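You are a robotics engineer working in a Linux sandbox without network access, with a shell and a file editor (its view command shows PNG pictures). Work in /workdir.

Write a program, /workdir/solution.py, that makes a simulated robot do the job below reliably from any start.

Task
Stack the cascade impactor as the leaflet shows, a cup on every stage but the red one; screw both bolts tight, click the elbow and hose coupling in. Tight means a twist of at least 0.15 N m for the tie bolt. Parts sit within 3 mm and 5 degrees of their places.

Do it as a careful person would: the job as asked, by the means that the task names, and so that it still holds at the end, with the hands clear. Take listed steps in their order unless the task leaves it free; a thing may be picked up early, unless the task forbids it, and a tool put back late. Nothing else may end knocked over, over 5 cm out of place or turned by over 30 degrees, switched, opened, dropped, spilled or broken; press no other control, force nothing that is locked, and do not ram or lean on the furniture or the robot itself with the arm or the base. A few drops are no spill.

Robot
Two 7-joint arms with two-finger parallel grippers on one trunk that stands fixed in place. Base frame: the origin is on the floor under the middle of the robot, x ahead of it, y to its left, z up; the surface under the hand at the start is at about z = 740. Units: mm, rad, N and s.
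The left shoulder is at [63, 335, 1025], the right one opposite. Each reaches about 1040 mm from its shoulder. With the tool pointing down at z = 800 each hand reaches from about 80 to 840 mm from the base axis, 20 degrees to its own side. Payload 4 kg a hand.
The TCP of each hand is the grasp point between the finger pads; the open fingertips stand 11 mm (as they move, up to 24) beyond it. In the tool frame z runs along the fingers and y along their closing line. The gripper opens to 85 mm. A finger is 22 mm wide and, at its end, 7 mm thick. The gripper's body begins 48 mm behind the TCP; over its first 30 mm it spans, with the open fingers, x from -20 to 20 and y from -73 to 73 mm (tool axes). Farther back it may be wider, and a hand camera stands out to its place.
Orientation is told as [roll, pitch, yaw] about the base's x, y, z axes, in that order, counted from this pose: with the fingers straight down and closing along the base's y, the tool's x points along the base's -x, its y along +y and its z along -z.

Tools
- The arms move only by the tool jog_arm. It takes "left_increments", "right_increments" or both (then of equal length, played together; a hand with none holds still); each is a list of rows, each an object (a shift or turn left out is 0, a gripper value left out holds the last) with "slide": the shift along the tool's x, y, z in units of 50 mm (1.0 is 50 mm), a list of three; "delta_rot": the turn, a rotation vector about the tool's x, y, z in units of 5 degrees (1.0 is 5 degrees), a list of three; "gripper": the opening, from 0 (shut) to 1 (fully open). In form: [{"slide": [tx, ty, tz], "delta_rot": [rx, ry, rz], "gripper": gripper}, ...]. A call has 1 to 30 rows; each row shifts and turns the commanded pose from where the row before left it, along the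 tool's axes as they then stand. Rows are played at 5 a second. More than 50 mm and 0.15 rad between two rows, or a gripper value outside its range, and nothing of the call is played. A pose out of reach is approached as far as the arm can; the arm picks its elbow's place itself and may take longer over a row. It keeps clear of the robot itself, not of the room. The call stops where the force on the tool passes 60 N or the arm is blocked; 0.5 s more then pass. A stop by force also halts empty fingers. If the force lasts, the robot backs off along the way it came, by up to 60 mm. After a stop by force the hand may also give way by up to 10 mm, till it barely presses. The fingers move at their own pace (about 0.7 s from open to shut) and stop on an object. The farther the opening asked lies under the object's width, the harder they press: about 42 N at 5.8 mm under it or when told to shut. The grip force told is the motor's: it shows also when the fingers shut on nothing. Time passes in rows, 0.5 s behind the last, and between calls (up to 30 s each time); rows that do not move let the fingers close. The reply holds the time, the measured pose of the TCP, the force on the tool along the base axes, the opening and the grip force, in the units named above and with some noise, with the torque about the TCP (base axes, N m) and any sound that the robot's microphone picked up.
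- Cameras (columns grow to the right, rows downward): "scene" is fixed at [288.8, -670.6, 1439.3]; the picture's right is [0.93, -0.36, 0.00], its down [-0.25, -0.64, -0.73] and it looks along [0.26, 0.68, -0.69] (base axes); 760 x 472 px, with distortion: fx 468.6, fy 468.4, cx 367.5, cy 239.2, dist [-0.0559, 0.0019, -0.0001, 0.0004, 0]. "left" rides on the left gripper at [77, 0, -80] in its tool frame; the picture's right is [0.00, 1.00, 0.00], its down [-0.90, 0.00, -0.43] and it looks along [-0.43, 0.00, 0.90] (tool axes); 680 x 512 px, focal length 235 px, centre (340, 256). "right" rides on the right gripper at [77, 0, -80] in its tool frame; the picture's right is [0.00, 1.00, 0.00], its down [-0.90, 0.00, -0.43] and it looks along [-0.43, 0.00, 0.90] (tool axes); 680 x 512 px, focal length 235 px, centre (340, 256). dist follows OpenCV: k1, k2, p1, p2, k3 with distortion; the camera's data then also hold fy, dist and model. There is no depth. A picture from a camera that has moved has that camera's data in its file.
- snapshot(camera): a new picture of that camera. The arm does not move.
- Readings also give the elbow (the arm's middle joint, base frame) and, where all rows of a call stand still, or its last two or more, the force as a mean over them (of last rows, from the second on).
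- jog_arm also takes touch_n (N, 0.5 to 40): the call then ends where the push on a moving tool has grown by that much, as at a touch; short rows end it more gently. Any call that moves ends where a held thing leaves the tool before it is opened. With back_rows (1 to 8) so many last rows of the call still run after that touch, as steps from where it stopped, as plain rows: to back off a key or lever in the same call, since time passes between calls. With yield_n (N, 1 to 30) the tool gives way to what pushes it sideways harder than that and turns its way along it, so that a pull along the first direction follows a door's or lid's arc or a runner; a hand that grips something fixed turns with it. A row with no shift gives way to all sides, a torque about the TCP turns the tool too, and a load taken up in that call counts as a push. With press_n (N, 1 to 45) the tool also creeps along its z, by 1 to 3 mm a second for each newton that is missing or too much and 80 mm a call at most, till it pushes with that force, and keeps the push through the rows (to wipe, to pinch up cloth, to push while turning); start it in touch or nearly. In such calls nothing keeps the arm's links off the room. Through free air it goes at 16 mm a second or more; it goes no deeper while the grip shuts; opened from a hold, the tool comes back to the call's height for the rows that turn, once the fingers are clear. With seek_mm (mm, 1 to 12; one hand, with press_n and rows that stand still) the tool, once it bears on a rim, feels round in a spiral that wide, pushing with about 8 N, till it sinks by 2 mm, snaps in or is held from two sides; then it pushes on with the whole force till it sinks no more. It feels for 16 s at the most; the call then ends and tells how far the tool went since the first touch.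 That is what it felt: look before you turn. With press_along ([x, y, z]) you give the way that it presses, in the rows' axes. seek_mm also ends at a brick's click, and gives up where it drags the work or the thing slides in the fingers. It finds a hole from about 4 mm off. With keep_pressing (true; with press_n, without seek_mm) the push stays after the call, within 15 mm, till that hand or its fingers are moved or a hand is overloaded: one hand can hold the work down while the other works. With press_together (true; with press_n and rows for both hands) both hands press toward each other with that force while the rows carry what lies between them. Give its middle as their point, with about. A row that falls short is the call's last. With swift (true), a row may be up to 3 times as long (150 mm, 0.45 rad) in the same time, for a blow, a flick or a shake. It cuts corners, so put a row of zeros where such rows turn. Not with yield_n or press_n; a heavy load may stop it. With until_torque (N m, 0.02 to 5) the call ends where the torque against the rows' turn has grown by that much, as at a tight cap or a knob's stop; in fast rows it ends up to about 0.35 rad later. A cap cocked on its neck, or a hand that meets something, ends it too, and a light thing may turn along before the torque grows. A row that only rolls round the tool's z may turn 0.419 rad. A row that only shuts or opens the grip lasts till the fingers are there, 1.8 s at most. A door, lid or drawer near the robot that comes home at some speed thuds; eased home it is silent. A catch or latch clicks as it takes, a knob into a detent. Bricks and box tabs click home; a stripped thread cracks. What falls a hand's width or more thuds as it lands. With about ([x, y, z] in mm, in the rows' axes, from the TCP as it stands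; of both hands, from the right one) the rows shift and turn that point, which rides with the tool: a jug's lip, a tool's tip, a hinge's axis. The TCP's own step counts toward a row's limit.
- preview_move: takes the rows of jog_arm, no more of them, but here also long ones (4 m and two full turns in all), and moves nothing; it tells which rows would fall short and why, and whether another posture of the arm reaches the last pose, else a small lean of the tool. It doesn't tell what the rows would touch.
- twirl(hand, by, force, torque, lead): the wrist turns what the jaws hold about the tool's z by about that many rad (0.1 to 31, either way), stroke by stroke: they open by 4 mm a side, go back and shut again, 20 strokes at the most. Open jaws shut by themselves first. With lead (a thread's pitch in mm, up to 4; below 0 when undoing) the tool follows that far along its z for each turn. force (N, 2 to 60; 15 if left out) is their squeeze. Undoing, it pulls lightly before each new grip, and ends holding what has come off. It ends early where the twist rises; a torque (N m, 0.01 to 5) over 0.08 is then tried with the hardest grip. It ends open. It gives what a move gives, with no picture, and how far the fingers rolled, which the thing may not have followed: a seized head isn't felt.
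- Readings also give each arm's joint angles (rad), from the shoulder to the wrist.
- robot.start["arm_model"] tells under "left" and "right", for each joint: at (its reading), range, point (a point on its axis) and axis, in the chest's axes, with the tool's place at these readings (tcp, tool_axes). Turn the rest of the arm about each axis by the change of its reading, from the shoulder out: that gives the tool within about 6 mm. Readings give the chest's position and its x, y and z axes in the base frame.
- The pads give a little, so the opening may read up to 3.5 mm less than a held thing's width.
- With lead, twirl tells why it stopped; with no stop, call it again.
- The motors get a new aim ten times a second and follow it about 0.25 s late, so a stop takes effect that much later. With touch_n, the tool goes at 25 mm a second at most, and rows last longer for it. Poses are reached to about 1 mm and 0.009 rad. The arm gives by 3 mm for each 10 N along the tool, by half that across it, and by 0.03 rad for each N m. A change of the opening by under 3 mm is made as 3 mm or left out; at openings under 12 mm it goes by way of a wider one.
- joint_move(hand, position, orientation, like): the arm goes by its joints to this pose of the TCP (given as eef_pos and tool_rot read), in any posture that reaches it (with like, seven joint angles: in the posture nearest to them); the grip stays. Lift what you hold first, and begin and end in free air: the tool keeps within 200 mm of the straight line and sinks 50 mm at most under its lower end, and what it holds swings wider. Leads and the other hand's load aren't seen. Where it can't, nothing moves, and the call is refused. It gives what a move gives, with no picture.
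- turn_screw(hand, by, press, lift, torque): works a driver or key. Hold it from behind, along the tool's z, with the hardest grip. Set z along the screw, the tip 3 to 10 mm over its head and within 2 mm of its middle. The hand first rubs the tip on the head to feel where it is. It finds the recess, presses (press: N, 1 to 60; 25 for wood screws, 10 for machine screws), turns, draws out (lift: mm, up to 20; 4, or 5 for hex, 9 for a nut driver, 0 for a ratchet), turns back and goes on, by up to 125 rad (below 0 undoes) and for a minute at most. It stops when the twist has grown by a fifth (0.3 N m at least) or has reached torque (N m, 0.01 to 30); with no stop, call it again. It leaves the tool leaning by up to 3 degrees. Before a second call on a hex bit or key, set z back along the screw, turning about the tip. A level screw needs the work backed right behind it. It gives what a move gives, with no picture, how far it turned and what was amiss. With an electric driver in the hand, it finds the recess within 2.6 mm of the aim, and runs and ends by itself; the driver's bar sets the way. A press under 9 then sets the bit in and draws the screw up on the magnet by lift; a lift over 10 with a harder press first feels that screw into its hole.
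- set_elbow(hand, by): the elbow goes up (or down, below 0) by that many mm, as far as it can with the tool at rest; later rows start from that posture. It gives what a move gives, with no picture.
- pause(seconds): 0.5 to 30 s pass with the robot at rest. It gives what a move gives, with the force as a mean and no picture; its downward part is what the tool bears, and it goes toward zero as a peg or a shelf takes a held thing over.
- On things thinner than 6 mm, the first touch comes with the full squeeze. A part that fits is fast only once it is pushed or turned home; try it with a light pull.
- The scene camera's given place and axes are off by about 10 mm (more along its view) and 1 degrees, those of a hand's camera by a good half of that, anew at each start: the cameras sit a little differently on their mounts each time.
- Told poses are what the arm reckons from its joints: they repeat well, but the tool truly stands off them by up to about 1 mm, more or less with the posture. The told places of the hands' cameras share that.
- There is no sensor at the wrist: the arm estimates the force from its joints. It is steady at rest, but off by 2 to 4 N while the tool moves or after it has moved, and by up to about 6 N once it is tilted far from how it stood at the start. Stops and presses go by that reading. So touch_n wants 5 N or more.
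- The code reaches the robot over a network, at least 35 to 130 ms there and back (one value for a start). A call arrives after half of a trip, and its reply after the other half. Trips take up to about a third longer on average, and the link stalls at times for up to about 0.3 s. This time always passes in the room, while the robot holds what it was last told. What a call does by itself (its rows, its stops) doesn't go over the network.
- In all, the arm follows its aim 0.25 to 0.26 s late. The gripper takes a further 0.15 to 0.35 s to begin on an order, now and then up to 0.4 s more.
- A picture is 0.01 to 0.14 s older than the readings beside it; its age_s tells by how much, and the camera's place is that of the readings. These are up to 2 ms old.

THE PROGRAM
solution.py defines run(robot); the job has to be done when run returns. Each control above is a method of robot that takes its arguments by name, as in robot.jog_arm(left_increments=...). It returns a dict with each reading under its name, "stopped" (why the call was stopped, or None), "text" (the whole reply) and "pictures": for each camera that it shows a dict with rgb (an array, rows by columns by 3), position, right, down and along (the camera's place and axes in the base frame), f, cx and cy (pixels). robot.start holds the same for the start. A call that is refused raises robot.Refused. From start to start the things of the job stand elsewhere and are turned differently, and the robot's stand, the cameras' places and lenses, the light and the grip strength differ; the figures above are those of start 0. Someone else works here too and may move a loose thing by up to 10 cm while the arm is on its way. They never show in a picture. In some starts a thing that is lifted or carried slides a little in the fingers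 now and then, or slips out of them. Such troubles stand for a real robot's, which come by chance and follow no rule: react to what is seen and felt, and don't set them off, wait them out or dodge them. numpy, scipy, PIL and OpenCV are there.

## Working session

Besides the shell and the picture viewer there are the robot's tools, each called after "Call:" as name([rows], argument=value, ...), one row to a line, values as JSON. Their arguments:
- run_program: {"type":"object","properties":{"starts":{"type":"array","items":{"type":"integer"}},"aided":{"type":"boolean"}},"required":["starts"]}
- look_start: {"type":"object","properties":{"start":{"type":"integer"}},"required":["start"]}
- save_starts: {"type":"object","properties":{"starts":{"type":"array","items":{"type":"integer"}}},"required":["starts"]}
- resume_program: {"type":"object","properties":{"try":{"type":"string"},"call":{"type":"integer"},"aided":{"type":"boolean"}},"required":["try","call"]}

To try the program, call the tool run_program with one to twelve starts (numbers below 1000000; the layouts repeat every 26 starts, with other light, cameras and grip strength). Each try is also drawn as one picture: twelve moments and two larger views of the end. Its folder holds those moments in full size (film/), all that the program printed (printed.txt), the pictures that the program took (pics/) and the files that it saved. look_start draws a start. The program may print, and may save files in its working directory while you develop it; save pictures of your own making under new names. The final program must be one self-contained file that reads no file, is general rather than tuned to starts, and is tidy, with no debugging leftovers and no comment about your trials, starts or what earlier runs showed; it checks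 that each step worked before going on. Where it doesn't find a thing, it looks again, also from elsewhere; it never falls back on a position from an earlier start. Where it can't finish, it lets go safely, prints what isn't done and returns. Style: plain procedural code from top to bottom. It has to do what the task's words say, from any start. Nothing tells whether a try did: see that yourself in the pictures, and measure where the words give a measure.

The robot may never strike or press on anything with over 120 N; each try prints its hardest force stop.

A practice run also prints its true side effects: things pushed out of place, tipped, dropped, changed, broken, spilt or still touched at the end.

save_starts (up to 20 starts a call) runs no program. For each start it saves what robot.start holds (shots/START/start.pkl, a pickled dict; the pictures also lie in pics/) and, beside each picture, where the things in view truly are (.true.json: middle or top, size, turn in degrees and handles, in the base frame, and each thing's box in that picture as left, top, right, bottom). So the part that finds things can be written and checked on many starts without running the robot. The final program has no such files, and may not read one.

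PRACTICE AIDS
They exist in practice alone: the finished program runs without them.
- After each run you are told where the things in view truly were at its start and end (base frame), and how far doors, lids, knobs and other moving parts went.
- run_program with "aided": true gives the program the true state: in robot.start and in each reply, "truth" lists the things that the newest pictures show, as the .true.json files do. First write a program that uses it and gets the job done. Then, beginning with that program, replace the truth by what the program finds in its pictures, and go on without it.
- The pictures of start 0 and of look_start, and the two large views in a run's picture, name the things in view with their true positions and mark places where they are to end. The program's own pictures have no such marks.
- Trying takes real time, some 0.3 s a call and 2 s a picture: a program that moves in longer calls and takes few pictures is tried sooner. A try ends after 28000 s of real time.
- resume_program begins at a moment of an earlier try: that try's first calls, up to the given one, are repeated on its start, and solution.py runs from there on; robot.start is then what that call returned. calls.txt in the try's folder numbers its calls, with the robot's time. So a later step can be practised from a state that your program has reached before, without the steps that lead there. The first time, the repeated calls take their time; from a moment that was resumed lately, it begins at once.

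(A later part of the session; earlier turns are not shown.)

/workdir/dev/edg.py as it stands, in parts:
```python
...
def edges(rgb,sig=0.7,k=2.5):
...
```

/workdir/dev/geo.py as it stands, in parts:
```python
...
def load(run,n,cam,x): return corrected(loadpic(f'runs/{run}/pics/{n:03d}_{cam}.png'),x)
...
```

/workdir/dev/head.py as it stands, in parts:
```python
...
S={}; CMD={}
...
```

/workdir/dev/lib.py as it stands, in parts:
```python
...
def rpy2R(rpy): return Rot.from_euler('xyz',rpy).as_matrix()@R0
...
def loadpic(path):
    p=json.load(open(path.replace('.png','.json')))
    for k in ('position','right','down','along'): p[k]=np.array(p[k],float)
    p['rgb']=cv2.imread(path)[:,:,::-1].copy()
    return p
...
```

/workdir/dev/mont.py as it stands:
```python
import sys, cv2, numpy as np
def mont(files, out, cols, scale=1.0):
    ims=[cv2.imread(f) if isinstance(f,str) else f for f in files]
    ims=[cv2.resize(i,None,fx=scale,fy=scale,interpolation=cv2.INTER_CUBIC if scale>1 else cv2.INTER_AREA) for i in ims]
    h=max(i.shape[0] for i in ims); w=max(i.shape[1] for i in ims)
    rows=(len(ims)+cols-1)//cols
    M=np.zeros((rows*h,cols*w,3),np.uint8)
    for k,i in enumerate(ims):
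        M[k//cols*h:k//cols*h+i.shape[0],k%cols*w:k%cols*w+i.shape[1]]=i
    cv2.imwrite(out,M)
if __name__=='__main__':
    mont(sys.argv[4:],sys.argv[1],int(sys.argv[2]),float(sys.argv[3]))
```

View /workdir/view/a.png

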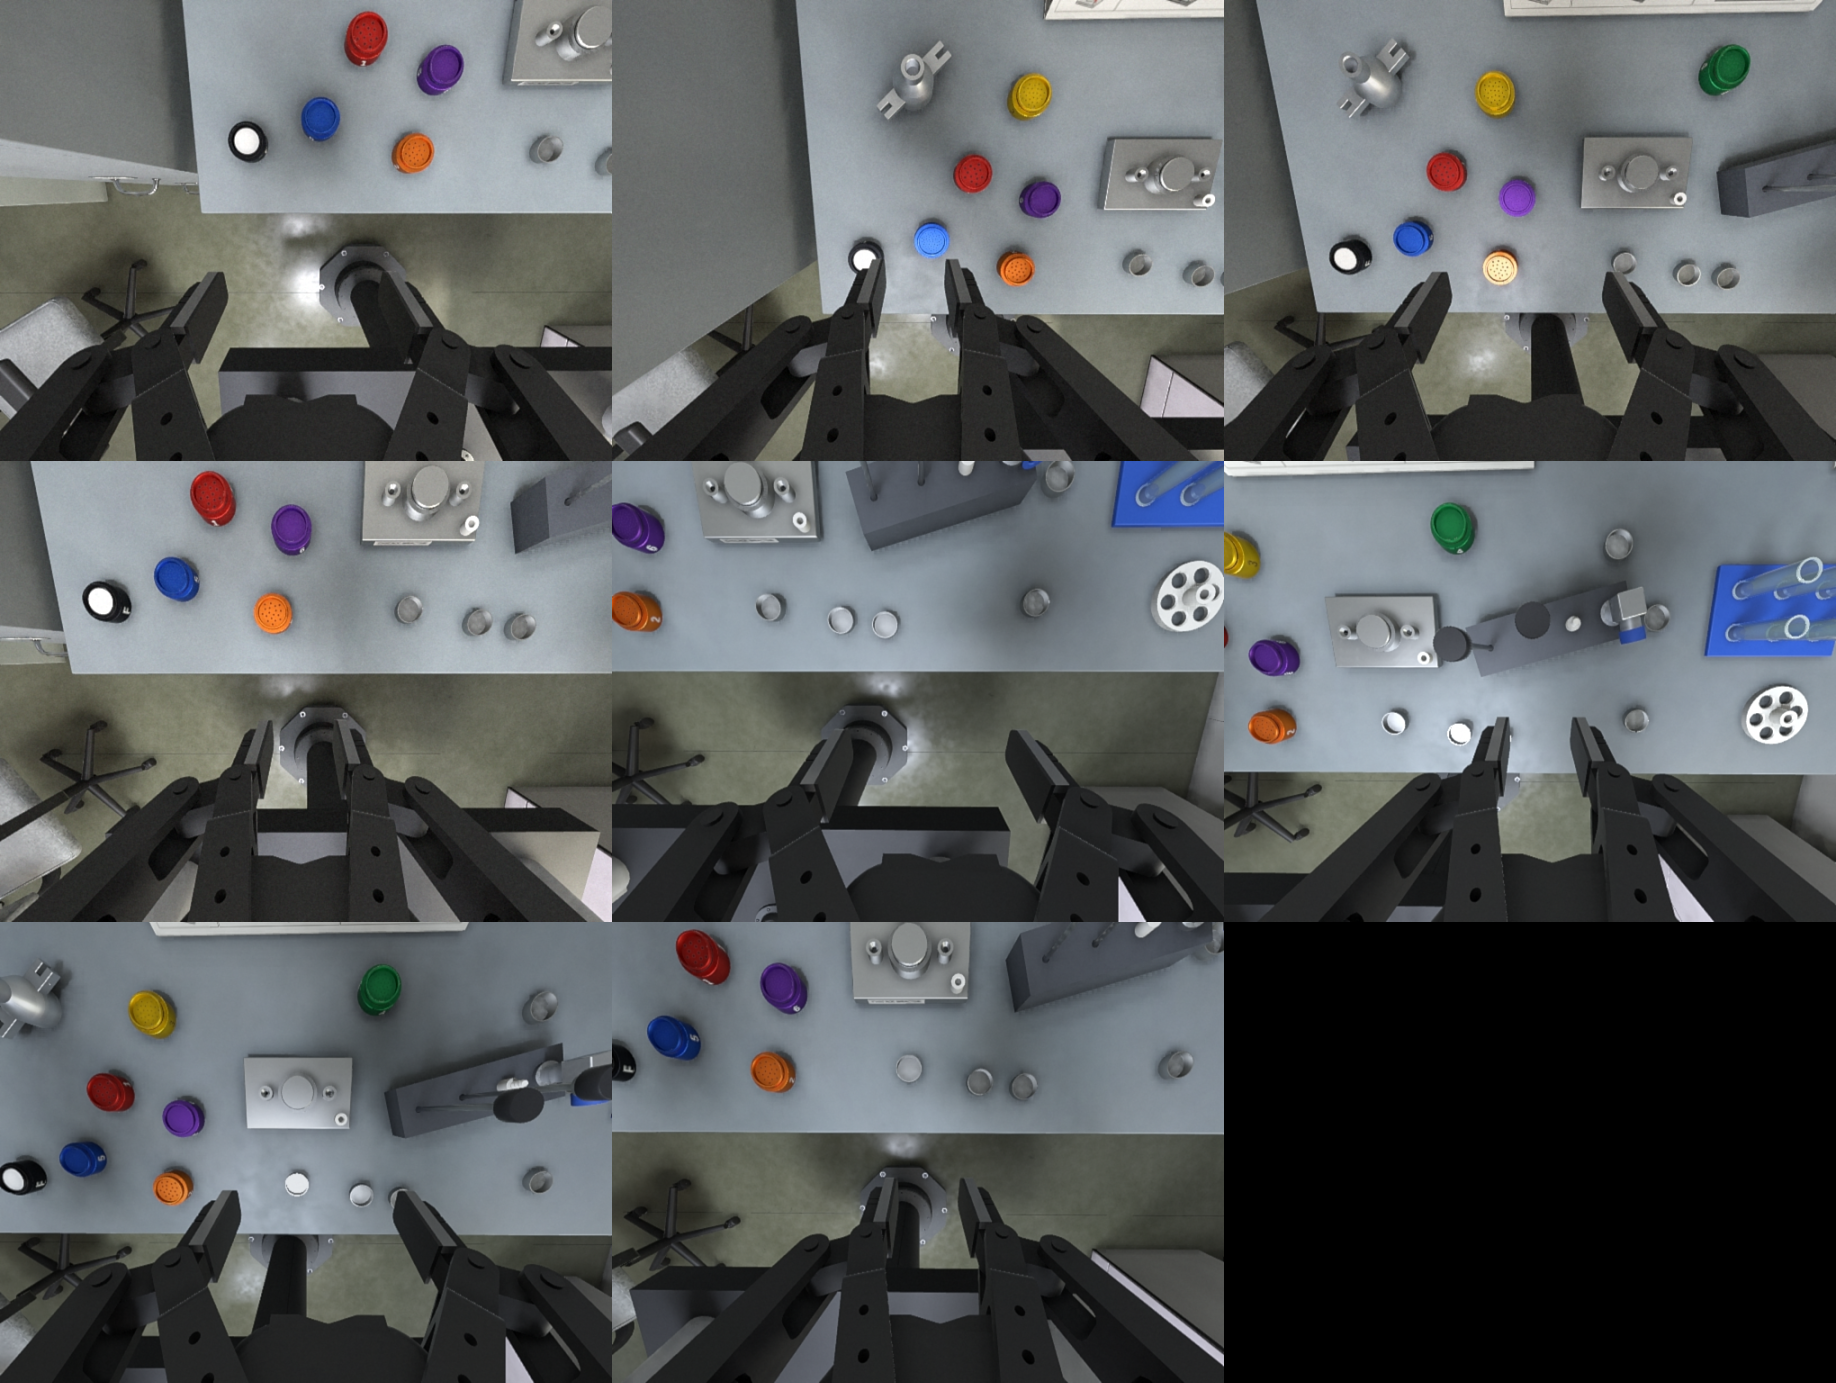

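```bash
cd /workdir; cat > dev/p1.py <<'E'
"""Assemble the cascade impactor: stages and cups, inlet cone, tie bolts, elbow and hose coupling.

Lengths are in mm and places in the base frame. A pose is a pair (position, rotation matrix).
Parts are found by fitting their outlines to the edges in the pictures of the hand cameras.
"""
import cv2
import numpy as np
from scipy.optimize import least_squares, linear_sum_assignment
from scipy.spatial import cKDTree
from scipy.spatial.transform import Rotation

UP = np.array([0.0, 0.0, 1.0])
SIDE = {"left": 1, "right": -1}
WORK_AREA = np.array([[380.0, -640.0], [940.0, 640.0]])

# Stages from the bottom up, with their hues in degrees.
STAGES = {"black": None, "purple": 268, "blue": 220, "green": 145, "yellow": 50, "orange": 24, "red": 0}
STAGE_PITCH = 19.0
BASE_SEAT = 30.0
POST_Y, POST_TOP = 46.0, 30.0
SOCKET = np.array([-37.0, -63.8, 28.0])
KNOB_TOP = 186.0
RACK_TOP = 45.0
RACK_BOLT_TIP = 5.0
RACK_PLACES = {"bolt 1": 0.0, "bolt 2": 60.0, "coupling": 115.0, "elbow": 170.0}


def ear(sign):
    """The top outline of one slotted ear of the cone."""
    corners = [(27, 11.5), (59, 11.5), (59, 4), (42.5, 4), (42.5, -4), (59, -4), (59, -11.5), (27, -11.5)]
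    return [(across, sign * out, 26) for out, across in corners]


def rectangle(x0, x1, y0, y1, z):
    return [(x0, y0, z), (x1, y0, z), (x1, y1, z), (x0, y1, z), (x0, y0, z)]


# Each shape stands on its origin. rings: (x, y, radius, z); lines: chains of points;
# rods: solid cylinders (x, y, radius, bottom, top); bores: (radius, floor) on the axis.
SHAPES = {
    "stage": dict(rings=[(0, 0, 28, 18.3), (0, 0, 20.1, 25), (0, 0, 22.9, 24.2), (0, 0, 28, 0.6), (0, 0, 19.4, 19.6)],
                  rods=[(0, 0, 28, 0.6, 18.3), (0, 0, 22.9, 18.3, 24.6)], bores=[(19.9, 19.4)]),
    "cup": dict(rings=[(0, 0, 19, 13), (0, 0, 17.4, 13), (0, 0, 18.8, 0.6), (0, 0, 17.3, 2)],
                rods=[(0, 0, 19, 0.6, 13)], bores=[(17.4, 1.8)]),
    "cone": dict(rings=[(0, 0, 14, 58), (0, 0, 9.2, 58), (0, 0, 28, 26), (0, 0, 28, 0.6)], lines=[ear(1), ear(-1)],
                 rods=[(0, 0, 28, 0.6, 26), (0, 0, 14, 45, 58)], humps=[(0, 0, 21, 26, 35), (0, 0, 14, 35, 45)]),
    "base": dict(rings=[(0, 0, 22.3, 35.5), (0, 0, 28, BASE_SEAT)]
                 + [(0, s * POST_Y, r, POST_TOP) for s in (1, -1) for r in (10, 6.2)]
                 + [(*SOCKET[:2], r, SOCKET[2]) for r in (9, 4.3)],
                 lines=[rectangle(-52, 52, -80, 80, 13)],
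                 rods=[(0, 0, 28, 13, BASE_SEAT)],
                 humps=[(0, 0, 22.8, 30, 35.3), (0, POST_Y, 10, 13, POST_TOP), (0, -POST_Y, 10, 13, POST_TOP)]),
    "knob": dict(rings=[(0, 0, 12, KNOB_TOP), (0, 0, 12, KNOB_TOP - 12)], rods=[(0, 0, 12, KNOB_TOP - 12, KNOB_TOP)]),
}

arms = {hand: dict(mount=np.zeros(6)) for hand in SIDE}
world = dict(table=740.0)


def spin(vector):
    return Rotation.from_rotvec(vector).as_matrix()


def unit(vectors):
    return vectors / np.maximum(np.linalg.norm(vectors, axis=-1, keepdims=True), 1e-9)


def fingertip(gap):
    """How far the fingertips stand beyond the TCP at this opening."""
    return np.sqrt(57.5 ** 2 - (gap / 2 - 5.5) ** 2) - 33


# ---------------------------------------------------------------- pictures

def find_edges(rgb):
    """Edge points to a fraction of a pixel, with their normals and a weight from 0 to 1."""
    smooth = cv2.GaussianBlur(rgb.astype(np.float32), (0, 0), 0.7)
    gx, gy = cv2.Scharr(smooth, -1, 1, 0), cv2.Scharr(smooth, -1, 0, 1)
    xx, xy, yy = (gx * gx).sum(2), (gx * gy).sum(2), (gy * gy).sum(2)
    angle = 0.5 * np.arctan2(2 * xy, xx - yy)
    strength = np.sqrt(xx + yy + np.hypot(xx - yy, 2 * xy))
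    strength /= max(np.percentile(strength, 40), 30)
    nu, nv = np.cos(angle), np.sin(angle)
    v, u = np.indices(strength.shape, dtype=np.float32)
    ahead = cv2.remap(strength, u + nu, v + nv, cv2.INTER_CUBIC)
    behind = cv2.remap(strength, u - nu, v - nv, cv2.INTER_CUBIC)
    peak = (strength > np.maximum(ahead, behind)) & (strength > 2.5)
    ahead, behind, strength = ahead[peak], behind[peak], strength[peak]
    normals = np.c_[nu[peak], nv[peak]].astype(float)
    shift = 0.5 * (behind - ahead) / (behind + ahead - 2 * strength)
    return np.c_[u[peak], v[peak]] + shift[:, None] * normals, normals, strength ** 2 / (strength ** 2 + 16)


def edge_keys(pixels, normals):
    """Search keys that lie close together for edges of like place and direction."""
    nu, nv = normals[..., 0], normals[..., 1]
    return np.concatenate([pixels, 3 * np.stack([nu * nu - nv * nv, 2 * nu * nv], -1)], -1)


def place_camera(view, mount):
    """The view with its camera moved by a mount correction (shift and turn in the tool's axes)."""
    tool = view["tool"][1]
    return dict(view, eye=view["told_eye"] + tool @ mount[:3], axes=spin(tool @ mount[3:]) @ view["told_axes"])


def project(view, points):
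    local = (points - view["eye"]) @ view["axes"]
    return view["centre"] + view["f"] * local[..., :2] / np.maximum(local[..., 2:], 1)


def onto_plane(view, pixels, height):
    rays = np.c_[(pixels - view["centre"]) / view["f"], np.ones(len(pixels))] @ view["axes"].T
    return view["eye"] + rays * ((height - view["eye"][2]) / np.minimum(rays[:, 2:], -1e-3))


def open_area(view):
    """A mask of the pixels that the hand itself does not cover."""
    mask = np.ones(view["rgb"].shape[:2], np.uint8)
    half, tip = view["gap"] / 2, fingertip(view["gap"])
    blocks = [(11, half, half + 7, tip - 38, tip), (11, half + 6, half + 17, tip - 45, tip - 15),
              (17, half + 3, half + 32, tip - 60, tip - 38), (19, 22, 75, -60, tip - 55), (19, 0, 75, -60, -48)]
    for x, y0, y1, z0, z1 in blocks:
        for sign in (1, -1):
            corners = np.array([(a, sign * b, c) for a in (x, -x) for b in (y0, y1) for c in (z0, z1)])
            pixels = project(view, view["tool"][0] + corners @ view["tool"][1].T)
            cv2.fillConvexPoly(mask, cv2.convexHull(np.round(pixels).astype(np.int32)), 0)
    mask[:3] = mask[-3:] = mask[:, :3] = mask[:, -3:] = 0
    return mask


def make_view(picture, tool, gap, mount):
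    left, _, right = np.linalg.svd(np.array([picture["right"], picture["down"], picture["along"]], float).T)
    rgb = np.asarray(picture["rgb"])
    pixels, normals, weights = find_edges(rgb)
    view = dict(rgb=rgb, f=picture["f"], centre=np.array([picture["cx"], picture["cy"]]) - 0.5,
                told_eye=np.array(picture["position"], float), told_axes=left @ right, tool=tool, gap=gap,
                pixels=pixels, normals=normals, weights=weights, tree=cKDTree(edge_keys(pixels, normals)))
    view = place_camera(view, mount)
    return dict(view, open=open_area(view))


def sample(image, pixels):
    u, v = np.round(pixels).astype(int).T
    return image[np.clip(v, 0, image.shape[0] - 1), np.clip(u, 0, image.shape[1] - 1)]


def colour_at(view, points):
    """The median colour at these places, as red, green and blue."""
    return np.median(sample(view["rgb"], project(view, points)), axis=0)


# ---------------------------------------------------------------- outlines

def circle(radius, height, count=24):
    angles = np.linspace(0, 2 * np.pi, count, endpoint=False)
    return np.c_[radius * np.cos(angles), radius * np.sin(angles), np.full(count, height)]


def outline(shape, eye, spacing=2.0):
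    """Points and directions of the edges that show from eye, all in the shape's own axes."""
    points, tangents = [], []
    for x, y, radius, z in shape.get("rings", []):
        ring = circle(radius, 0, int(2 * np.pi * radius / spacing) + 6)
        points.append(ring + (x, y, z))
        tangents.append(np.cross(UP, ring) / radius)
    chains = list(shape.get("lines", []))
    for x, y, radius, bottom, top in shape.get("rods", []):
        away = eye[:2] - (x, y)
        if np.linalg.norm(away) > 1.2 * radius:
            for sign in (1, -1):
                angle = np.arctan2(away[1], away[0]) + sign * np.arccos(radius / np.linalg.norm(away))
                chains.append([(x + radius * np.cos(angle), y + radius * np.sin(angle), z) for z in (bottom, top)])
    for chain in chains:
        for start, end in zip(np.array(chain[:-1], float), np.array(chain[1:], float)):
            seen_length = np.linalg.norm(np.cross(end - start, unit(eye - (start + end) / 2)))
            along = np.linspace(0, 1, int(seen_length / spacing) + 2)[1:-1, None]
            points.append(start + along * (end - start))
            tangents.append(np.tile(unit(end - start), (len(along), 1)))
    points, tangents = np.concatenate(points), np.concatenate(tangents)
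    probes = points[:, None] + unit(eye - points)[:, None] * np.geomspace(0.8, 90, 22)[:, None]
    solid = np.zeros(probes.shape[:2], bool)
    for x, y, radius, bottom, top in shape.get("rods", []) + shape.get("humps", []):
        solid |= (np.hypot(probes[..., 0] - x, probes[..., 1] - y) < radius - 0.15) \
            & (probes[..., 2] > bottom) & (probes[..., 2] < top)
    for radius, floor in shape.get("bores", []):
        solid &= (np.hypot(probes[..., 0], probes[..., 1]) > radius + 0.15) | (probes[..., 2] < floor)
    seen = ~solid.any(1)
    return points[seen], tangents[seen]


def shown_outline(view, shape, pose):
    """The outline in the base frame, less what the hand covers, and the share of it that is left."""
    position, rotation = pose
    points, tangents = outline(shape, (view["eye"] - position) @ rotation)
    points, tangents = position + points @ rotation.T, tangents @ rotation.T
    shown = sample(view["open"], project(view, points)).astype(bool) | shape.get("uncovered", False)
    return points[shown], tangents[shown], shown.mean()


def match_edges(view, points, tangents, slack):
    """For outline points: how far off the nearest like edge lies (px), the match's weight, and the normal."""
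    pixels = project(view, points)
    along = unit(project(view, points + 0.1 * tangents) - pixels)
    normals = np.stack([along[..., 1], -along[..., 0]], -1)
    distance, index = view["tree"].query(edge_keys(pixels, normals), distance_upper_bound=2.0 + 2 * slack)
    index = np.minimum(index, len(view["pixels"]) - 1)
    offset = ((view["pixels"][index] - pixels) * normals).sum(-1)
    rest = np.minimum(distance, 50) ** 2 - offset ** 2
    weight = view["weights"][index] * np.exp(-0.5 * (offset / slack) ** 2 - np.maximum(rest, 0) / 6)
    return offset, weight * np.isfinite(distance), normals


def best_shift(views, shape, pose, shifts):
    """The one of these shifts under which the outline meets the most edges."""
    score = np.zeros(len(shifts))
    for view in views:
        points, tangents, _ = shown_outline(view, shape, pose)
        every = len(points) // 90 + 1
        if len(points):
            score += match_edges(view, points[::every] + shifts[:, None], tangents[::every], 1.0)[1].sum(1) * every
    return pose[0] + shifts[score.argmax()], pose[1]


def grid(step, x, y, z=0):
    axes = [np.arange(-int(reach / step), int(reach / step) + 1) * step for reach in (x, y, z)]
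    return np.stack(np.meshgrid(*axes), -1).reshape(-1, 3).astype(float)


def support(view, shape, pose):
    """The share of the outline that lies on edges, or None where too little of it is in view."""
    points, tangents, share = shown_outline(view, shape, pose)
    return match_edges(view, points, tangents, 0.7)[1].mean() if share > 0.55 else None


def fit(views, shape, pose, freedom, frame=np.eye(3)):
    """Draw the pose onto the edges. freedom: its likely error, three shifts and three turns in frame's axes."""
    position, rotation = pose
    scale = np.kron(np.eye(2), frame) * np.asarray(freedom, float)
    moved = np.zeros(6)
    for slack in (1.5, 1.0, 0.6):
        outlines = [shown_outline(view, shape, (position, rotation))[:2] for view in views]
        outlines = [((points - position) @ rotation, tangents @ rotation) for points, tangents in outlines]
        for _ in range(4):
            matrix, vector = np.eye(6), -moved
            for view, (points, tangents) in zip(views, outlines):
                arm = points @ rotation.T
                offset, weight, normals = match_edges(view, position + arm, tangents @ rotation.T, slack)
                local = (position + arm - view["eye"]) @ view["axes"]
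                depth = np.maximum(local[:, 2:], 1)
                pull = np.c_[normals, -(normals * local[:, :2]).sum(1) / depth[:, 0]] @ view["axes"].T * view["f"] / depth
                rows = np.c_[pull, np.cross(arm, pull)] @ scale
                matrix = matrix + rows.T @ (rows * weight[:, None])
                vector = vector + rows.T @ (offset * weight)
            step = np.linalg.solve(matrix, vector)
            moved += step
            position, rotation = position + scale[:3] @ step, spin(scale[3:] @ step) @ rotation
    return position, rotation


def ring_peaks(views, shape, level, count, area=WORK_AREA):
    """Places on a level where the edges vote for the middle of the shape's first two rings."""
    size = ((area[1] - area[0]) / 2).astype(int) + 1
    votes = np.zeros(size, np.float32)
    for view in views:
        keep = sample(view["open"], view["pixels"]).astype(bool)
        pixels, normals, weights = view["pixels"][keep], view["normals"][keep], view["weights"][keep]
        for _, _, radius, z in shape["rings"][:2]:
            spots = onto_plane(view, pixels, level + z)
            steps = onto_plane(view, pixels + normals[:, ::-1] * (1, -1), level + z) - spots
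            for sign in (1, -1):
                cells = np.round(((spots + sign * radius * np.cross(UP, unit(steps)))[:, :2] - area[0]) / 2).astype(int)
                inside = ((cells >= 0) & (cells < size)).all(1)
                np.add.at(votes, tuple(cells[inside].T), (weights * np.minimum(np.linalg.norm(steps, axis=1), 2.5))[inside])
    votes = cv2.GaussianBlur(votes, (0, 0), 1.0) - cv2.GaussianBlur(votes, (0, 0), 4.0)
    cells = np.argwhere((votes == cv2.dilate(votes, np.ones((7, 7)))) & (votes > 0))
    cells = cells[np.argsort(-votes[tuple(cells.T)])[:count]]
    return [np.r_[area[0] + 2 * cell, level] for cell in cells]


# ---------------------------------------------------------------- camera mounts

SLIDE = (5, 5, 0, 0, 0, 0)


def finger_shape(gap):
    """The edges of the two finger pads that face the camera, in the tool's axes."""
    tip, lines = fingertip(gap), []
    for sign in (1, -1):
        inner, outer = sign * gap / 2, sign * (gap / 2 + 6.9)
        lines.append([(11, inner, tip - 37), (11, inner, tip), (11, outer, tip), (11, outer, tip - 37), (11, inner, tip - 37)])
        lines.append([(11, inner, tip), (-11, inner, tip), (-11, inner, tip - 37)])
    return dict(lines=lines, uncovered=True)


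def calibrate(hand, views):
    """Find how the camera sits on the hand, from its fingers and from round parts seen in several views.

    Returns the corrected views and the height of the table.
    """
    mount, table = np.zeros(6), world["table"]
    tool = views[0]["tool"]
    shifts = grid(1.5, 13, 13, 13) @ tool[1].T
    score = np.zeros(len(shifts))
    for view in views:
        points, tangents, _ = shown_outline(view, finger_shape(view["gap"]), view["tool"])
        score += match_edges(view, points[::4] - shifts[:, None], tangents[::4], 1.5)[1].sum(1)
    mount[:3] = shifts[score.argmax()] @ tool[1]
    for _ in range(2):
        views = [place_camera(view, mount) for view in views]
        views = [dict(view, open=open_area(view)) for view in views]
        fingers, marks, sightings = [], [], []
        for number, view in enumerate(views):
            shape = finger_shape(view["gap"])
            pose = fit([view], shape, view["tool"], (3, 3, 3, 0, 0, 0))
            points, tangents, _ = shown_outline(view, shape, pose)
            offset, weight, normals = match_edges(view, points, tangents, 0.6)
            fingers.append((points - pose[0] + view["tool"][0], project(view, points) + offset[:, None] * normals,
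                            normals * 0.25 * np.sqrt(weight)[:, None]))
            taken = []
            for kind, height in (("stage", 20), ("cup", 11)):
                for spot in ring_peaks([view], SHAPES[kind], table, 9):
                    pose = fit([view], SHAPES[kind], (spot, np.eye(3)), SLIDE)
                    if (support(view, SHAPES[kind], pose) or 0) < 0.42 or any(np.linalg.norm(pose[0] - t) < 35 for t in taken):
                        continue
                    taken.append(pose[0])
                    same = [i for i, mark in enumerate(marks) if np.linalg.norm(mark - (*pose[0][:2], height)) < 8]
                    if not same:
                        marks.append(np.r_[pose[0][:2], height])
                    sightings.append((number, same[0] if same else len(marks) - 1, *project(view, pose[0] + height * UP)))
        marks, sightings = np.reshape(marks, (-1, 3)), np.reshape(sightings, (-1, 4))

        def misfit(guess):
            places = np.c_[guess[7:].reshape(-1, 2), marks[:, 2] + guess[6]]
            rest = [guess[:3] / 50, guess[3:6] / 0.08, [(guess[6] - world["table"]) / 30]]
            for number, (view, (points, pixels, normals)) in enumerate(zip(views, fingers)):
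                view = place_camera(view, guess[:6])
                seen = sightings[sightings[:, 0] == number]
                rest.append((project(view, places[seen[:, 1].astype(int)]) - seen[:, 2:]).ravel())
                rest.append(((project(view, points) - pixels) * normals).sum(1))
            return np.concatenate(rest)

        guess = np.r_[mount, table, marks[:, :2].ravel()]
        for scale in (2.0, 0.3):
            guess = least_squares(misfit, guess, loss="cauchy", f_scale=scale, x_scale="jac").x
        mount, table = guess[:6], guess[6]
        DBG.update(fingers=fingers, marks=marks, sightings=sightings, res=misfit(guess), guess=guess)
    arms[hand]["mount"] = mount
    views = [place_camera(view, mount) for view in views]
    return [dict(view, open=open_area(view)) for view in views], table
DBG = {}
E
cat > dev/off.py <<'E'
import sys,glob,json,pickle,time,os; sys.path.insert(0,'/workdir/dev')
from lib import loadpic, rpy2R
from mont import mont
import numpy as np, cv2
np.set_printoptions(suppress=True,legacy='1.25',linewidth=200)
TRUTH=pickle.load(open('/workdir/dev/truth.pkl','rb'))
def survey_views(M,s,h):
    fs=[f for f in sorted(glob.glob(f'/workdir/runs/016_start{s}/pics/*_{h}.png')) if '000_' not in f]; V=[]
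    for k,f in enumerate(fs):
        r=json.load(open(f'/workdir/runs/016_start{s}/read_{h}_{k}.json'))
        V.append(M.make_view(loadpic(f),(np.array(r[h+'_eef_pos']),rpy2R(r[h+'_tool_rot'])),r[h+'_finger_gap'],np.zeros(6)))
    return V
def overlay(M,view,items,box=None,k=3,edges=False,gain=1.0):
    if box is None:
        px=np.concatenate([M.project(view,M.shown_outline(view,dict(s,uncovered=True),p)[0]) for s,p in items]); c=(px.min(0)+px.max(0))/2; r=max(np.ptp(px,axis=0))/2+8
        box=(c[0]-r,c[1]-r,c[0]+r,c[1]+r); k=k*75/r if k<20 else k/(2*r)
    A=np.array([[k,0,-k*box[0]],[0,k,-k*box[1]]],float)
    im=cv2.warpAffine(np.clip(view['rgb'][:,:,::-1]*gain,0,255).astype(np.uint8),A,(int(k*(box[2]-box[0])),int(k*(box[3]-box[1]))),flags=cv2.INTER_CUBIC)
    dot=lambda p,c,r=1.2: cv2.circle(im,tuple(np.round((k*(p-box[:2]))*8).astype(int)),int(8*r),c,-1,cv2.LINE_AA,3)
    if edges:
        for p,w in zip(view['pixels'],view['weights']):
            if box[0]<p[0]<box[2] and box[1]<p[1]<box[3]: dot(p,(0,int(255*w),int(255*w)),0.7)
    for s,p in items:
        P,T,_=M.shown_outline(view,s,p)
        if len(P)==0: continue
        o,w,n=M.match_edges(view,P,T,0.7)
        for q,ww in zip(M.project(view,P),w): dot(q,(0,255,0) if ww>0.4 else (0,0,255))
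    return im
E
python3 - <<'E'
import sys; sys.path.insert(0,'dev')
from off import *
import p1 as M
ims=[]
for s in (0,4,7):
  for h in ('left','right'):
    t=time.time(); V=survey_views(M,s,h); V,tb=M.calibrate(h,V); m=M.arms[h]['mount']
    D=M.DBG; print(s,h,'t',m[:3].round(2),'rot',np.degrees(m[3:]).round(2),'table',round(tb,2),len(D['marks']),len(D['sightings']),round(time.time()-t,1))
    for mk,xy in zip(D['marks'],D['guess'][7:].reshape(-1,2)):
        e=min([xy-t['centre'][:2] for t in TRUTH[s]],key=np.linalg.norm); print(e.round(1),end=' ')
    print()
    if s==0: ims+= [overlay(M,v,[(M.finger_shape(v['gap']),v['tool'])],box=np.array([170,270,510,430]),k=4) for v in V[1:3]]
mont(ims,'view/a.png',1,0.8)
E
```

```text
0 left t [ 1.9   1.43 -3.29] rot [ 0.09 -0.32  0.41] table 739.63 12 38 4.6
[ 0.3 -0.8] [ 0.4 -0.4] [ 0.4 -0.4] [ 0.5 -0.2] [ 0.6 -0.1] [-0.5  0.4] [ 0.6 -0.9] [0.  0.7] [ 0.7 -1.1] [-0.5  0.4] [-0.3  0.7] [-0.2 -0.3] 
0 right t [-4.33 -5.51  0.34] rot [-0.2   0.37  0.34] table 739.13 13 31 4.6
[0.6 0. ] [ 1.7 -1.4] [ 1.5 -0.4] [ 1.8 -0.7] [ 2.2 -1.4] [ 1.9 -1. ] [  32.4 -175.1] [  32.5 -252.2] [ 1.7 -0.4] [1.6 0.3] [2.3 0.9] [ 1.1 -0.9] [ 1.3 -0.6] 
4 left t [-0.1   1.14 -2.06] rot [-0.26  0.51 -0.12] table 740.02 10 32 3.9
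[ 2.1 -1. ] [ 1.4 -0.7] [ 1.6 -1.3] [ 2.1 -0.8] [ 2.5 -0.6] [ 1.7 -0.6] [ 2.1 -2.1] [ 1.7 -1.4] [ 2.5 -4. ] [ 2.1 -1.5] 
4 right t [-2.58 -6.56 -1.27] rot [ 0.35  0.48 -0.31] table 739.12 13 34 3.1
[-0.9  1.2] [-0.8 -0.2] [ 2.  -0.5] [ 1.1 -0.5] [ 3.2 -0.9] [0.4 0. ] [ 4.  -0.7] [2.5 2.1] [3.5 1.3] [-0.6  2.6] [-0.2  1.5] [-1.1  0.2] [-3.4  1.8] 
7 left t [ 3.09  6.6  -7.48] rot [ 0.22 -0.13 -0.27] table 738.73 12 37 4.0
[ 0.9 -0.3] [1.4 0.8] [ 1.6 -0.1] [1.4 0.1] [ 1.8 -0.1] [ 0.9 -0.8] [1.5 0.3] [ 1.  -0.3] [ 1.  -1.2] [ 1.1 -1.2] [ 0.6 -0.9] [ 0.1 -2. ] 
7 right t [-2.82 -0.15 -5.97] rot [-0.18 -0.37 -0.32] table 739.32 14 35 3.6
[0.  0.2] [ 0.6 -0.4] [ 1.  -0.4] [1.3 0.3] [ 1.5 -0.6] [ 1.6 -0.6] [-0.   0.1] [ 144.8 -149.8] [  68.2 -149.8] [ 0.4 -0.6] [0.6 0.6] [-0.1  0.4] [-0.4 -0. ] [ 0.3 -0. ] 
```

View /workdir/view/a.png

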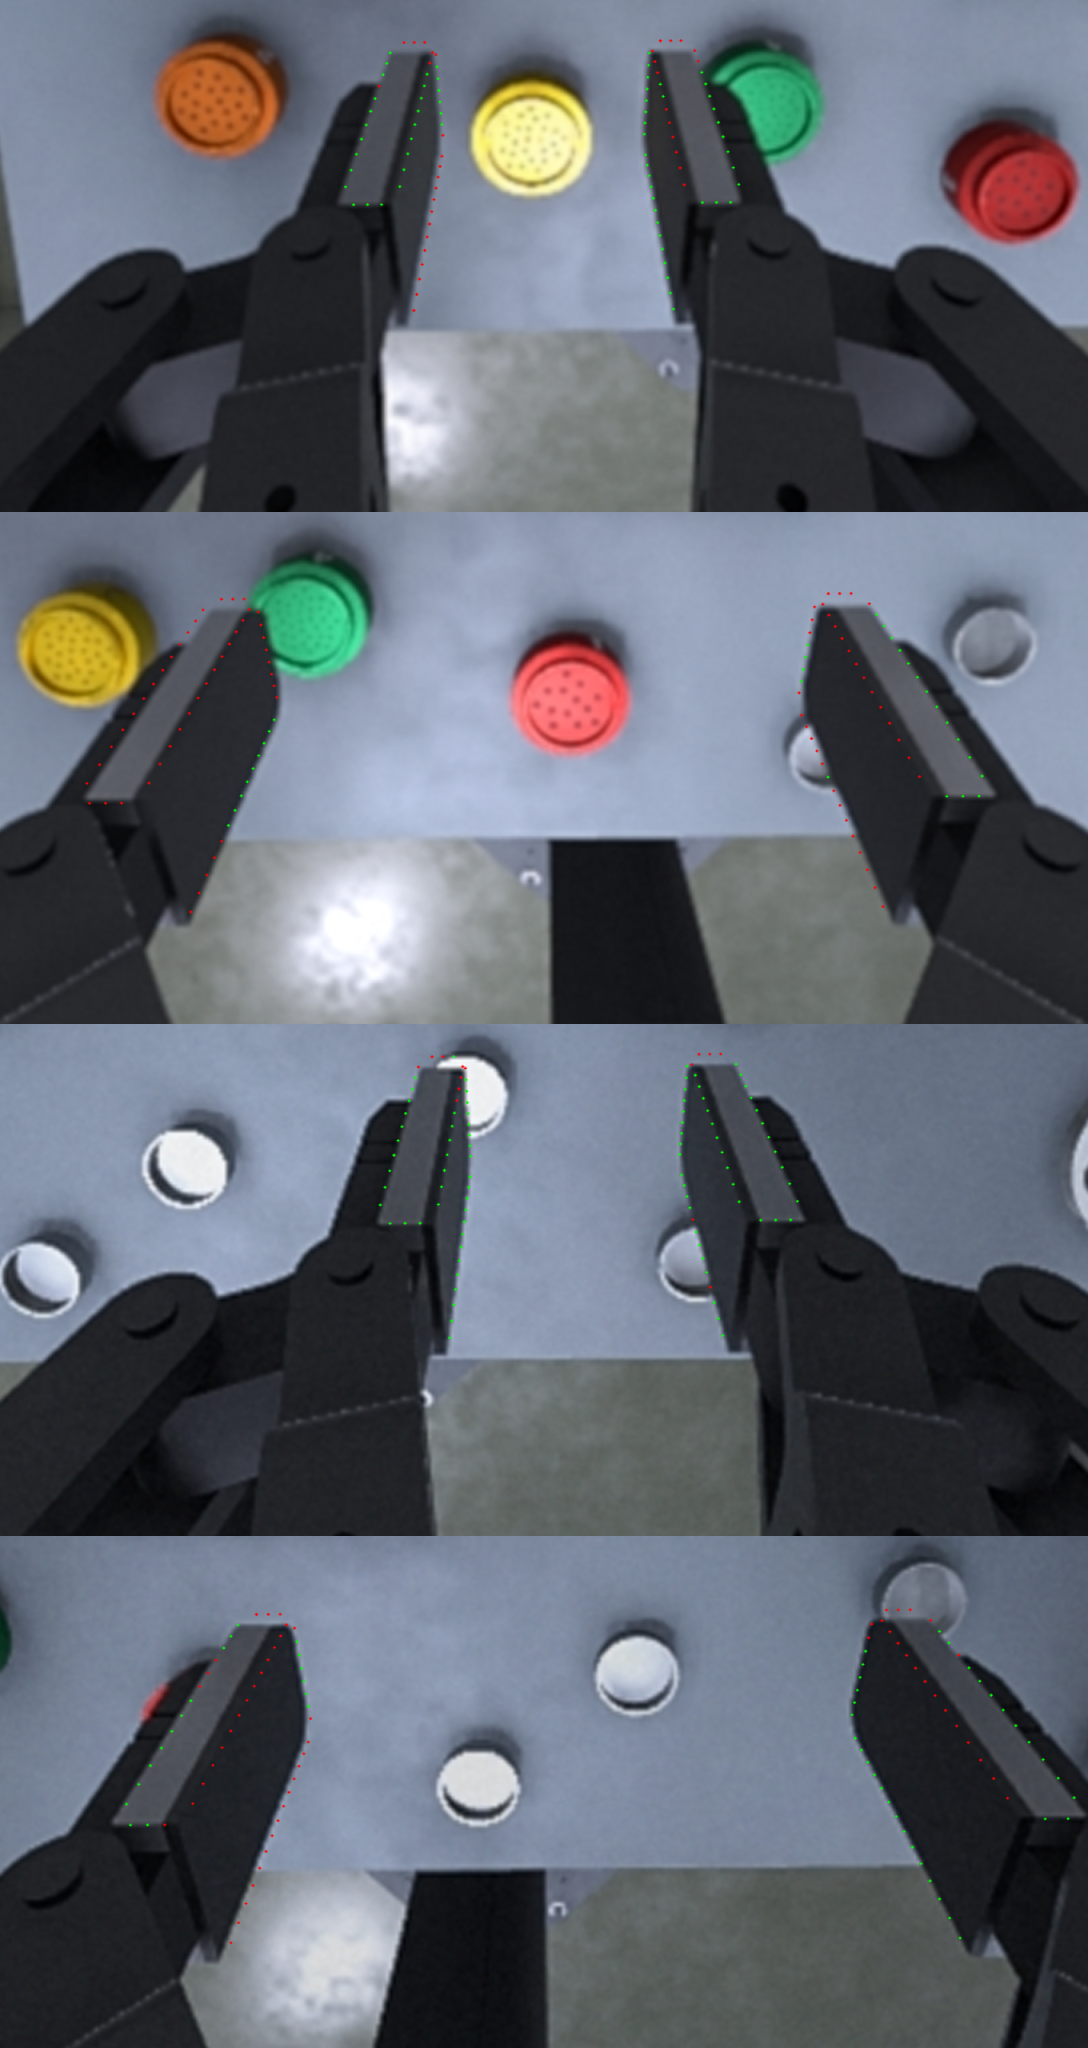

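```bash
cd /workdir; cat > dev/fing.py <<'E'
from off import *
import p1 as M
from scipy.optimize import least_squares
C=[]
for s in range(12):
  for h in ('left','right'):
    V=survey_views(M,s,h); V,tb=M.calibrate(h,V); D=M.DBG
    tr=[]
    for mk,xy in zip(D['marks'],D['guess'][7:].reshape(-1,2)):
        t=min(TRUTH[s],key=lambda t:np.linalg.norm(xy-t['centre'][:2])); ok=np.linalg.norm(xy-t['centre'][:2])<7 and ('stage' in t['name'])==(mk[2]==20)
        tr.append([*t['centre'][:2],740+mk[2] if ok else np.nan])
    tr=np.array(tr); S=D['sightings']; S=S[np.isfinite(tr[S[:,1].astype(int),2])]
    f=lambda m: np.concatenate([(M.project(M.place_camera(v,m),tr[S[S[:,0]==k,1].astype(int)])-S[S[:,0]==k,2:]).ravel() for k,v in enumerate(V)])
    r=least_squares(f,M.arms[h]['mount'],loss='cauchy',f_scale=0.4,x_scale='jac')
    print(s,h,r.x[:3].round(1),np.degrees(r.x[3:]).round(2),np.median(abs(r.fun)).round(2),len(S),(r.x-M.arms[h]['mount'])[:3].round(1),np.degrees(r.x-M.arms[h]['mount'])[3:].round(2),[v['gap'] for v in V])
    C.append((s,h,r.x,tr,S))
pickle.dump(C,open('/workdir/dev/truecal.pkl','wb'))
E
python3 dev/fing.py
```

```text
0 left [ 1.8  1.2 -4. ] [ 0.08 -0.31  0.35] 0.24 38 [-0.1 -0.3 -0.7] [-0.01  0.01 -0.06] [85.3, 36.0, 85.3, 35.7]
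0 right [-5.  -6.4 -0.3] [-0.23  0.24  0.38] 0.25 29 [-0.7 -0.9 -0.7] [-0.03 -0.13  0.04] [85.3, 35.7, 84.7, 35.7]
1 left [  6.4   2.3 -10.9] [-0.58 -0.14 -0.09] 0.24 36 [0.1 0.1 0. ] [ 0.09 -0.17 -0.03] [85.2, 36.5, 85.2, 36.5]
1 right [2.8 0.7 9.9] [ 0.19  0.44 -0.05] 0.18 34 [ 0.  -0.7 -0.3] [-0.02 -0.06  0.04] [85.2, 36.5, 84.8, 35.5]
2 left [ 2.2 -4.2 -4.1] [-0.07  0.25 -0.48] 0.21 38 [-0.1 -0.   0.1] [ 0.01  0.   -0.  ] [85.3, 36.5, 85.3, 35.7]
2 right [ 1.1  2.9 -6. ] [ 0.28  0.02 -0.81] 0.22 34 [-1.4 -0.5 -0.3] [0.01 0.02 0.04] [85.3, 36.8, 85.3, 36.5]
3 left [ 2.5  1.5 -7. ] [-0.67 -0.01 -0.24] 0.21 36 [ 0.1  0.6 -0.4] [-0.02 -0.04  0.13] [85.3, 36.0, 85.3, 36.0]
3 right [-9.1 -1.2  8.7] [0.03 0.38 0.09] 0.18 35 [-1.1  0.5 -0.8] [0.01 0.08 0.04] [85.3, 35.7, 85.3, 35.7]
4 left [-0.9  0.7 -2.2] [-0.2   0.33 -0.09] 0.23 32 [-0.8 -0.5 -0.1] [ 0.06 -0.17  0.02] [85.0, 36.0, 85.0, 36.4]
4 right [-5.2 -7.1 -2.1] [0.21 0.73 0.05] 0.54 34 [-2.6 -0.5 -0.8] [-0.15  0.24  0.36] [85.0, 36.4, 84.7, 36.0]
5 left [ 1.5 -0.9 -5.3] [-0.22  0.09  0.18] 0.2 36 [-0.1 -0.  -0.3] [-0.04 -0.06  0.03] [85.1, 35.8, 84.8, 36.5]
5 right [-7.8 -1.5 11. ] [-0.06  0.85 -0.33] 0.27 37 [-0.4 -0.1 -1.2] [0.01 0.04 0.16] [85.1, 35.8, 85.1, 35.8]
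6 left [ 0.2  0.8 -2.8] [ 0.47 -0.05  0.16] 0.24 33 [ 0.5 -0.5 -0.6] [ 0.05 -0.07 -0.13] [85.1, 36.3, 85.1, 36.3]
6 right [-3.8  3.8  0.5] [ 0.04 -0.18 -0.02] 0.21 32 [ 0.3 -0.6 -0.9] [ 0.   -0.05 -0.03] [85.1, 36.0, 84.8, 36.3]
7 left [ 2.3  6.6 -8.3] [ 0.25 -0.18 -0.29] 0.23 37 [-0.8 -0.  -0.8] [ 0.03 -0.05 -0.02] [85.3, 36.5, 85.3, 35.9]
7 right [-3.7 -0.3 -6.5] [-0.2  -0.35 -0.2 ] 0.23 33 [-0.9 -0.2 -0.5] [-0.02  0.02  0.12] [85.3, 36.5, 85.3, 36.7]
8 left [-2.3  6.1  6. ] [ 0.07  0.45 -0.36] 0.17 39 [-1.   0.8 -0.9] [-0.01  0.07  0.05] [85.0, 35.7, 85.0, 36.4]
8 right [ 1.6 -3.8 -8.9] [-0.2   0.32 -0.21] 0.2 31 [-0.5  0.3 -1.9] [-0.03  0.13  0.06] [85.0, 36.4, 85.0, 36.4]
9 left [ 1.9 -1.9  7.5] [0.76 0.   0.18] 0.23 34 [ 0.  -0.6 -0.3] [-0.07 -0.03 -0.04] [85.3, 36.4, 85.3, 36.4]
9 right [-1.9  1.9 11.2] [-0.25 -0.06  0.55] 0.21 27 [-0.1 -0.9 -0.3] [-0.03 -0.18 -0.03] [85.3, 35.6, 84.8, 36.0]
10 left [-5.8 -2.2  8.9] [ 0.05 -0.13 -0.54] 0.19 40 [ 0.4 -0.3  0. ] [ 0.02 -0.03 -0.09] [85.1, 35.8, 84.8, 36.5]
10 right [ 4.7 -2.8 12.5] [-0.4  -0.08  0.28] 0.27 37 [ 0.7  0.1 -1.2] [-0.1  -0.02  0.12] [85.1, 35.8, 85.1, 35.8]
11 left [-4.5 -4.2 -5.5] [-0.3  -0.68  0.14] 0.27 27 [-0.  -0.8 -0. ] [-0.1   0.08 -0.11] [85.3, 35.9, 84.8, 35.9]
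11 right [0.3 0.5 1.9] [-0.77  0.5   0.31] 0.36 34 [-1.2  0.4 -0. ] [-0.12 -0.2   0.18] [85.3, 36.5, 85.3, 35.9]
```

```bash
cd /workdir; cat runs/016_start4/pics/023_right.json; echo; python3 - <<'E'
import sys; sys.path.insert(0,'dev')
from off import *
import p1 as M
from scipy.spatial.transform import Rotation as Rot
C=pickle.load(open('dev/truecal.pkl','rb'))
for s,h,m,tr,S in C:
    if (s,h) not in ((4,'right'),(11,'right'),(2,'left')): continue
    V=survey_views(M,s,h)
    for k,v in enumerate(V):
        r=M.project(M.place_camera(v,m),tr[S[S[:,0]==k,1].astype(int)])-S[S[:,0]==k,2:]
        R=v['tool'][1]
        print(s,h,k,'mean res',r.mean(0).round(2),'sd',r.std(0).round(2),'cam in tool',((v['told_eye']-v['tool'][0])@R).round(2),np.degrees(Rot.from_matrix(R.T@v['told_axes']).as_euler('ZXY')).round(2),json.load(open([f for f in sorted(glob.glob(f'runs/016_start{s}/pics/*_{h}.json')) if '000_' not in f][k])).get('age_s'))
E
```

```text
{"position": [493.5, -301.0, 1081.6], "right": [-0.0008, -1.0, -0.0035], "down": [-0.9826, 0.0002, 0.1855], "along": [-0.1855, 0.0035, -0.9826], "f": 234.6, "cx": 340.0, "cy": 256.0, "age_s": 0.126}
2 left 0 mean res [ 0.02 -0.09] sd [0.36 0.19] cam in tool [ 77.15  -0.55 -79.91] [ 89.96 -25.46  -0.  ] 0.021
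2 left 1 mean res [-0.12 -0.11] sd [0.28 0.17] cam in tool [ 77.3   -0.35 -80.12] [ 89.94 -25.38  -0.03] 0.02
2 left 2 mean res [-0.28 -0.01] sd [0.21 0.26] cam in tool [ 77.28   0.15 -80.44] [ 89.96 -25.4    0.01] 0.034
2 left 3 mean res [0.35 0.16] sd [0.26 0.19] cam in tool [ 77.52  -0.1  -80.2 ] [ 89.92 -25.37  -0.06] 0.034
4 right 0 mean res [-1.19  0.52] sd [0.59 0.67] cam in tool [ 77.31   0.75 -79.77] [ 89.98 -25.53   0.19] 0.126
4 right 1 mean res [0.2  0.72] sd [0.52 0.5 ] cam in tool [ 76.89   0.3  -80.87] [ 89.97 -25.39  -0.04] 0.128
4 right 2 mean res [ 0.82 -0.35] sd [0.51 0.36] cam in tool [ 76.54   0.09 -80.01] [ 89.94 -25.6   -0.08] 0.117
4 right 3 mean res [-0.42 -0.24] sd [0.52 0.3 ] cam in tool [ 77.18   0.29 -79.73] [ 90.02 -25.63   0.06] 0.128
11 right 0 mean res [-0.81 -0.04] sd [0.51 0.15] cam in tool [ 76.17   0.56 -80.94] [ 89.99 -25.41  -0.16] 0.039
11 right 1 mean res [-0.45  0.46] sd [0.57 0.22] cam in tool [ 76.06   0.53 -80.88] [ 90.02 -25.38  -0.05] 0.029
11 right 2 mean res [ 0.72 -0.12] sd [0.44 0.31] cam in tool [ 76.2   -0.55 -80.31] [ 89.78 -25.56  -0.29] 0.053
11 right 3 mean res [-0.05 -0.19] sd [0.33 0.25] cam in tool [ 77.04   0.49 -80.42] [ 90.   -25.56  -0.1 ] 0.051
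```

```bash
cd /workdir; python3 - <<'E'
import re
s=open('dev/off.py').read()
s=s.replace("        V.append(M.make_view(loadpic(f),(np.array(r[h+'_eef_pos']),rpy2R(r[h+'_tool_rot'])),r[h+'_finger_gap'],np.zeros(6)))","        p=loadpic(f); V.append(M.make_view(p,tool_of(p),r[h+'_finger_gap'],np.zeros(6)))")
s=s.replace("def survey_views","""def tool_of(p):
    a=np.radians(25.47); B=np.array([[0,1,0],[-np.cos(a),0,-np.sin(a)],[-np.sin(a),0,np.cos(a)]]).T
    u,_,vt=np.linalg.svd(np.array([p['right'],p['down'],p['along']]).T); R=u@vt@B.T
    return np.array(p['position'])-R@[77,0,-80],R
def survey_views""")
open('dev/off.py','w').write(s)
E
cat > dev/fing2.py <<'E'
from off import *
import p1 as M
from scipy.optimize import least_squares
C=pickle.load(open('/workdir/dev/truecal.pkl','rb'))
VV=[]
for s,h,m,tr,S in C:
    if (s,h) in ((4,'right'),(11,'right')): continue
    VV.append([m,[{k:v[k] for k in v if k!='rgb'} for v in survey_views(M,s,h)]])
def segs(q,gap):
    a,b,c,L,e,c2,e2,e3,tl,dg=q; tip=M.fingertip(gap); out=[]
    for sg in (1,-1):
        g=gap/2+dg
        P=lambda x,y,z:(x,sg*(g+y+tl*z/37),tip+z)
        out+=[(P(11,a,c-L+2),P(11,a,c-2)),(P(11,a+1,c),P(11,b-1,c)),(P(11,b,c-2),P(11,b,c-12)),(P(11,b,c-18),P(11,b,c-L+2)),(P(11,b-1,c-L),P(11,a+1,c-L)),(P(8,e2,c2),P(-8,e2,c2)),(P(-11,e,c-5),P(-11,e3,c-L+2))]
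    A=np.array(out); t=np.linspace(0,1,6)[:,None,None]
    return (A[:,0]+t*(A[:,1]-A[:,0])).reshape(-1,3),np.tile(M.unit(A[:,1]-A[:,0]),(6,1))
Q=np.array([[1.2,7,-1.5,35.5,0.3,-1.5,0,0.3,0,0]]*2,float); T=np.zeros((len(VV),3))
def unpack(x):
    Q=x[:20].reshape(2,10); return Q,x[20:].reshape(-1,3)
for slack in (2.5,2,1.5,1,0.7,0.5):
    obs=[]
    for i,(m,V) in enumerate(VV):
        for v in V:
            w=M.place_camera(v,m+np.r_[T[i],0,0,0]); P,Tn=segs(Q[int(v['gap']<50)],v['gap']); P=v['tool'][0]+P@v['tool'][1].T
            o,wt,n=M.match_edges(w,P,Tn@v['tool'][1].T,slack); obs.append((i,M.place_camera(v,m),M.project(w,P)+o[:,None]*n,n*np.sqrt(wt)[:,None],wt))
    def f(x):
        Q,T=unpack(x); r=[T.ravel()*0.5,(Q[0]-Q[1])[[0,1,3,4,6,7]]*5,Q[:,9]*0.01,[Q[1,9]*10],Q[:,8]*0.05]
        for i,v,px,n,wt in obs:
            P=segs(Q[int(v['gap']<50)],v['gap'])[0]-T[i]; r.append(((M.project(v,v['tool'][0]+P@v['tool'][1].T)-px)*n).sum(1))
        return np.concatenate(r)
    R=least_squares(f,np.r_[Q.ravel(),T.ravel()],max_nfev=3); Q,T=unpack(R.x)
    print(slack,Q.round(2).tolist(),T.mean(0).round(2),T.std(0).round(2),np.std(R.fun).round(3))
print(np.mean([o[4].reshape(6,2,7).mean((0,1)) for o in obs],0).round(2))
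E
python3 dev/fing2.py
```

```text
2.5 [[1.14, 6.58, -3.59, 34.11, 0.04, -0.92, -0.14, -0.0, -0.1, -0.18], [1.01, 6.51, -3.61, 34.28, 0.0, -0.85, 0.03, 0.05, -0.09, -0.0]] [-0.36  0.19  0.  ] [0.42 0.47 0.5 ] 0.631
2 [[1.48, 6.66, -3.16, 34.12, 0.12, -0.17, -0.03, 0.05, -0.1, -0.02], [1.46, 6.65, -3.24, 34.15, 0.11, -0.63, 0.03, 0.04, -0.12, -0.0]] [0.19 0.25 0.  ] [0.68 0.63 0.4 ] 0.326
1.5 [[1.51, 6.67, -3.16, 34.08, 0.15, -0.11, -0.0, 0.06, -0.1, -0.03], [1.51, 6.67, -3.24, 34.11, 0.12, -0.56, 0.04, 0.04, -0.09, -0.0]] [0.23 0.24 0.  ] [0.73 0.66 0.4 ] 0.256
1 [[1.5, 6.66, -3.19, 34.05, 0.15, -0.12, -0.01, 0.05, -0.1, -0.03], [1.51, 6.67, -3.28, 34.07, 0.12, -0.65, 0.02, 0.04, -0.09, -0.0]] [ 0.22  0.24 -0.  ] [0.74 0.66 0.4 ] 0.236
0.7 [[1.5, 6.66, -3.22, 34.03, 0.15, -0.15, -0.02, 0.05, -0.1, -0.04], [1.51, 6.66, -3.33, 34.03, 0.13, -0.72, 0.01, 0.04, -0.09, -0.0]] [ 0.21  0.24 -0.  ] [0.74 0.66 0.4 ] 0.214
0.5 [[1.5, 6.65, -3.26, 34.01, 0.16, -0.18, -0.02, 0.05, -0.11, -0.05], [1.5, 6.66, -3.41, 33.98, 0.13, -0.77, 0.0, 0.05, -0.09, -0.0]] [ 0.19  0.24 -0.  ] [0.74 0.66 0.4 ] 0.188
[0.88 0.58 0.68 0.9  0.87 0.72 0.79]
```

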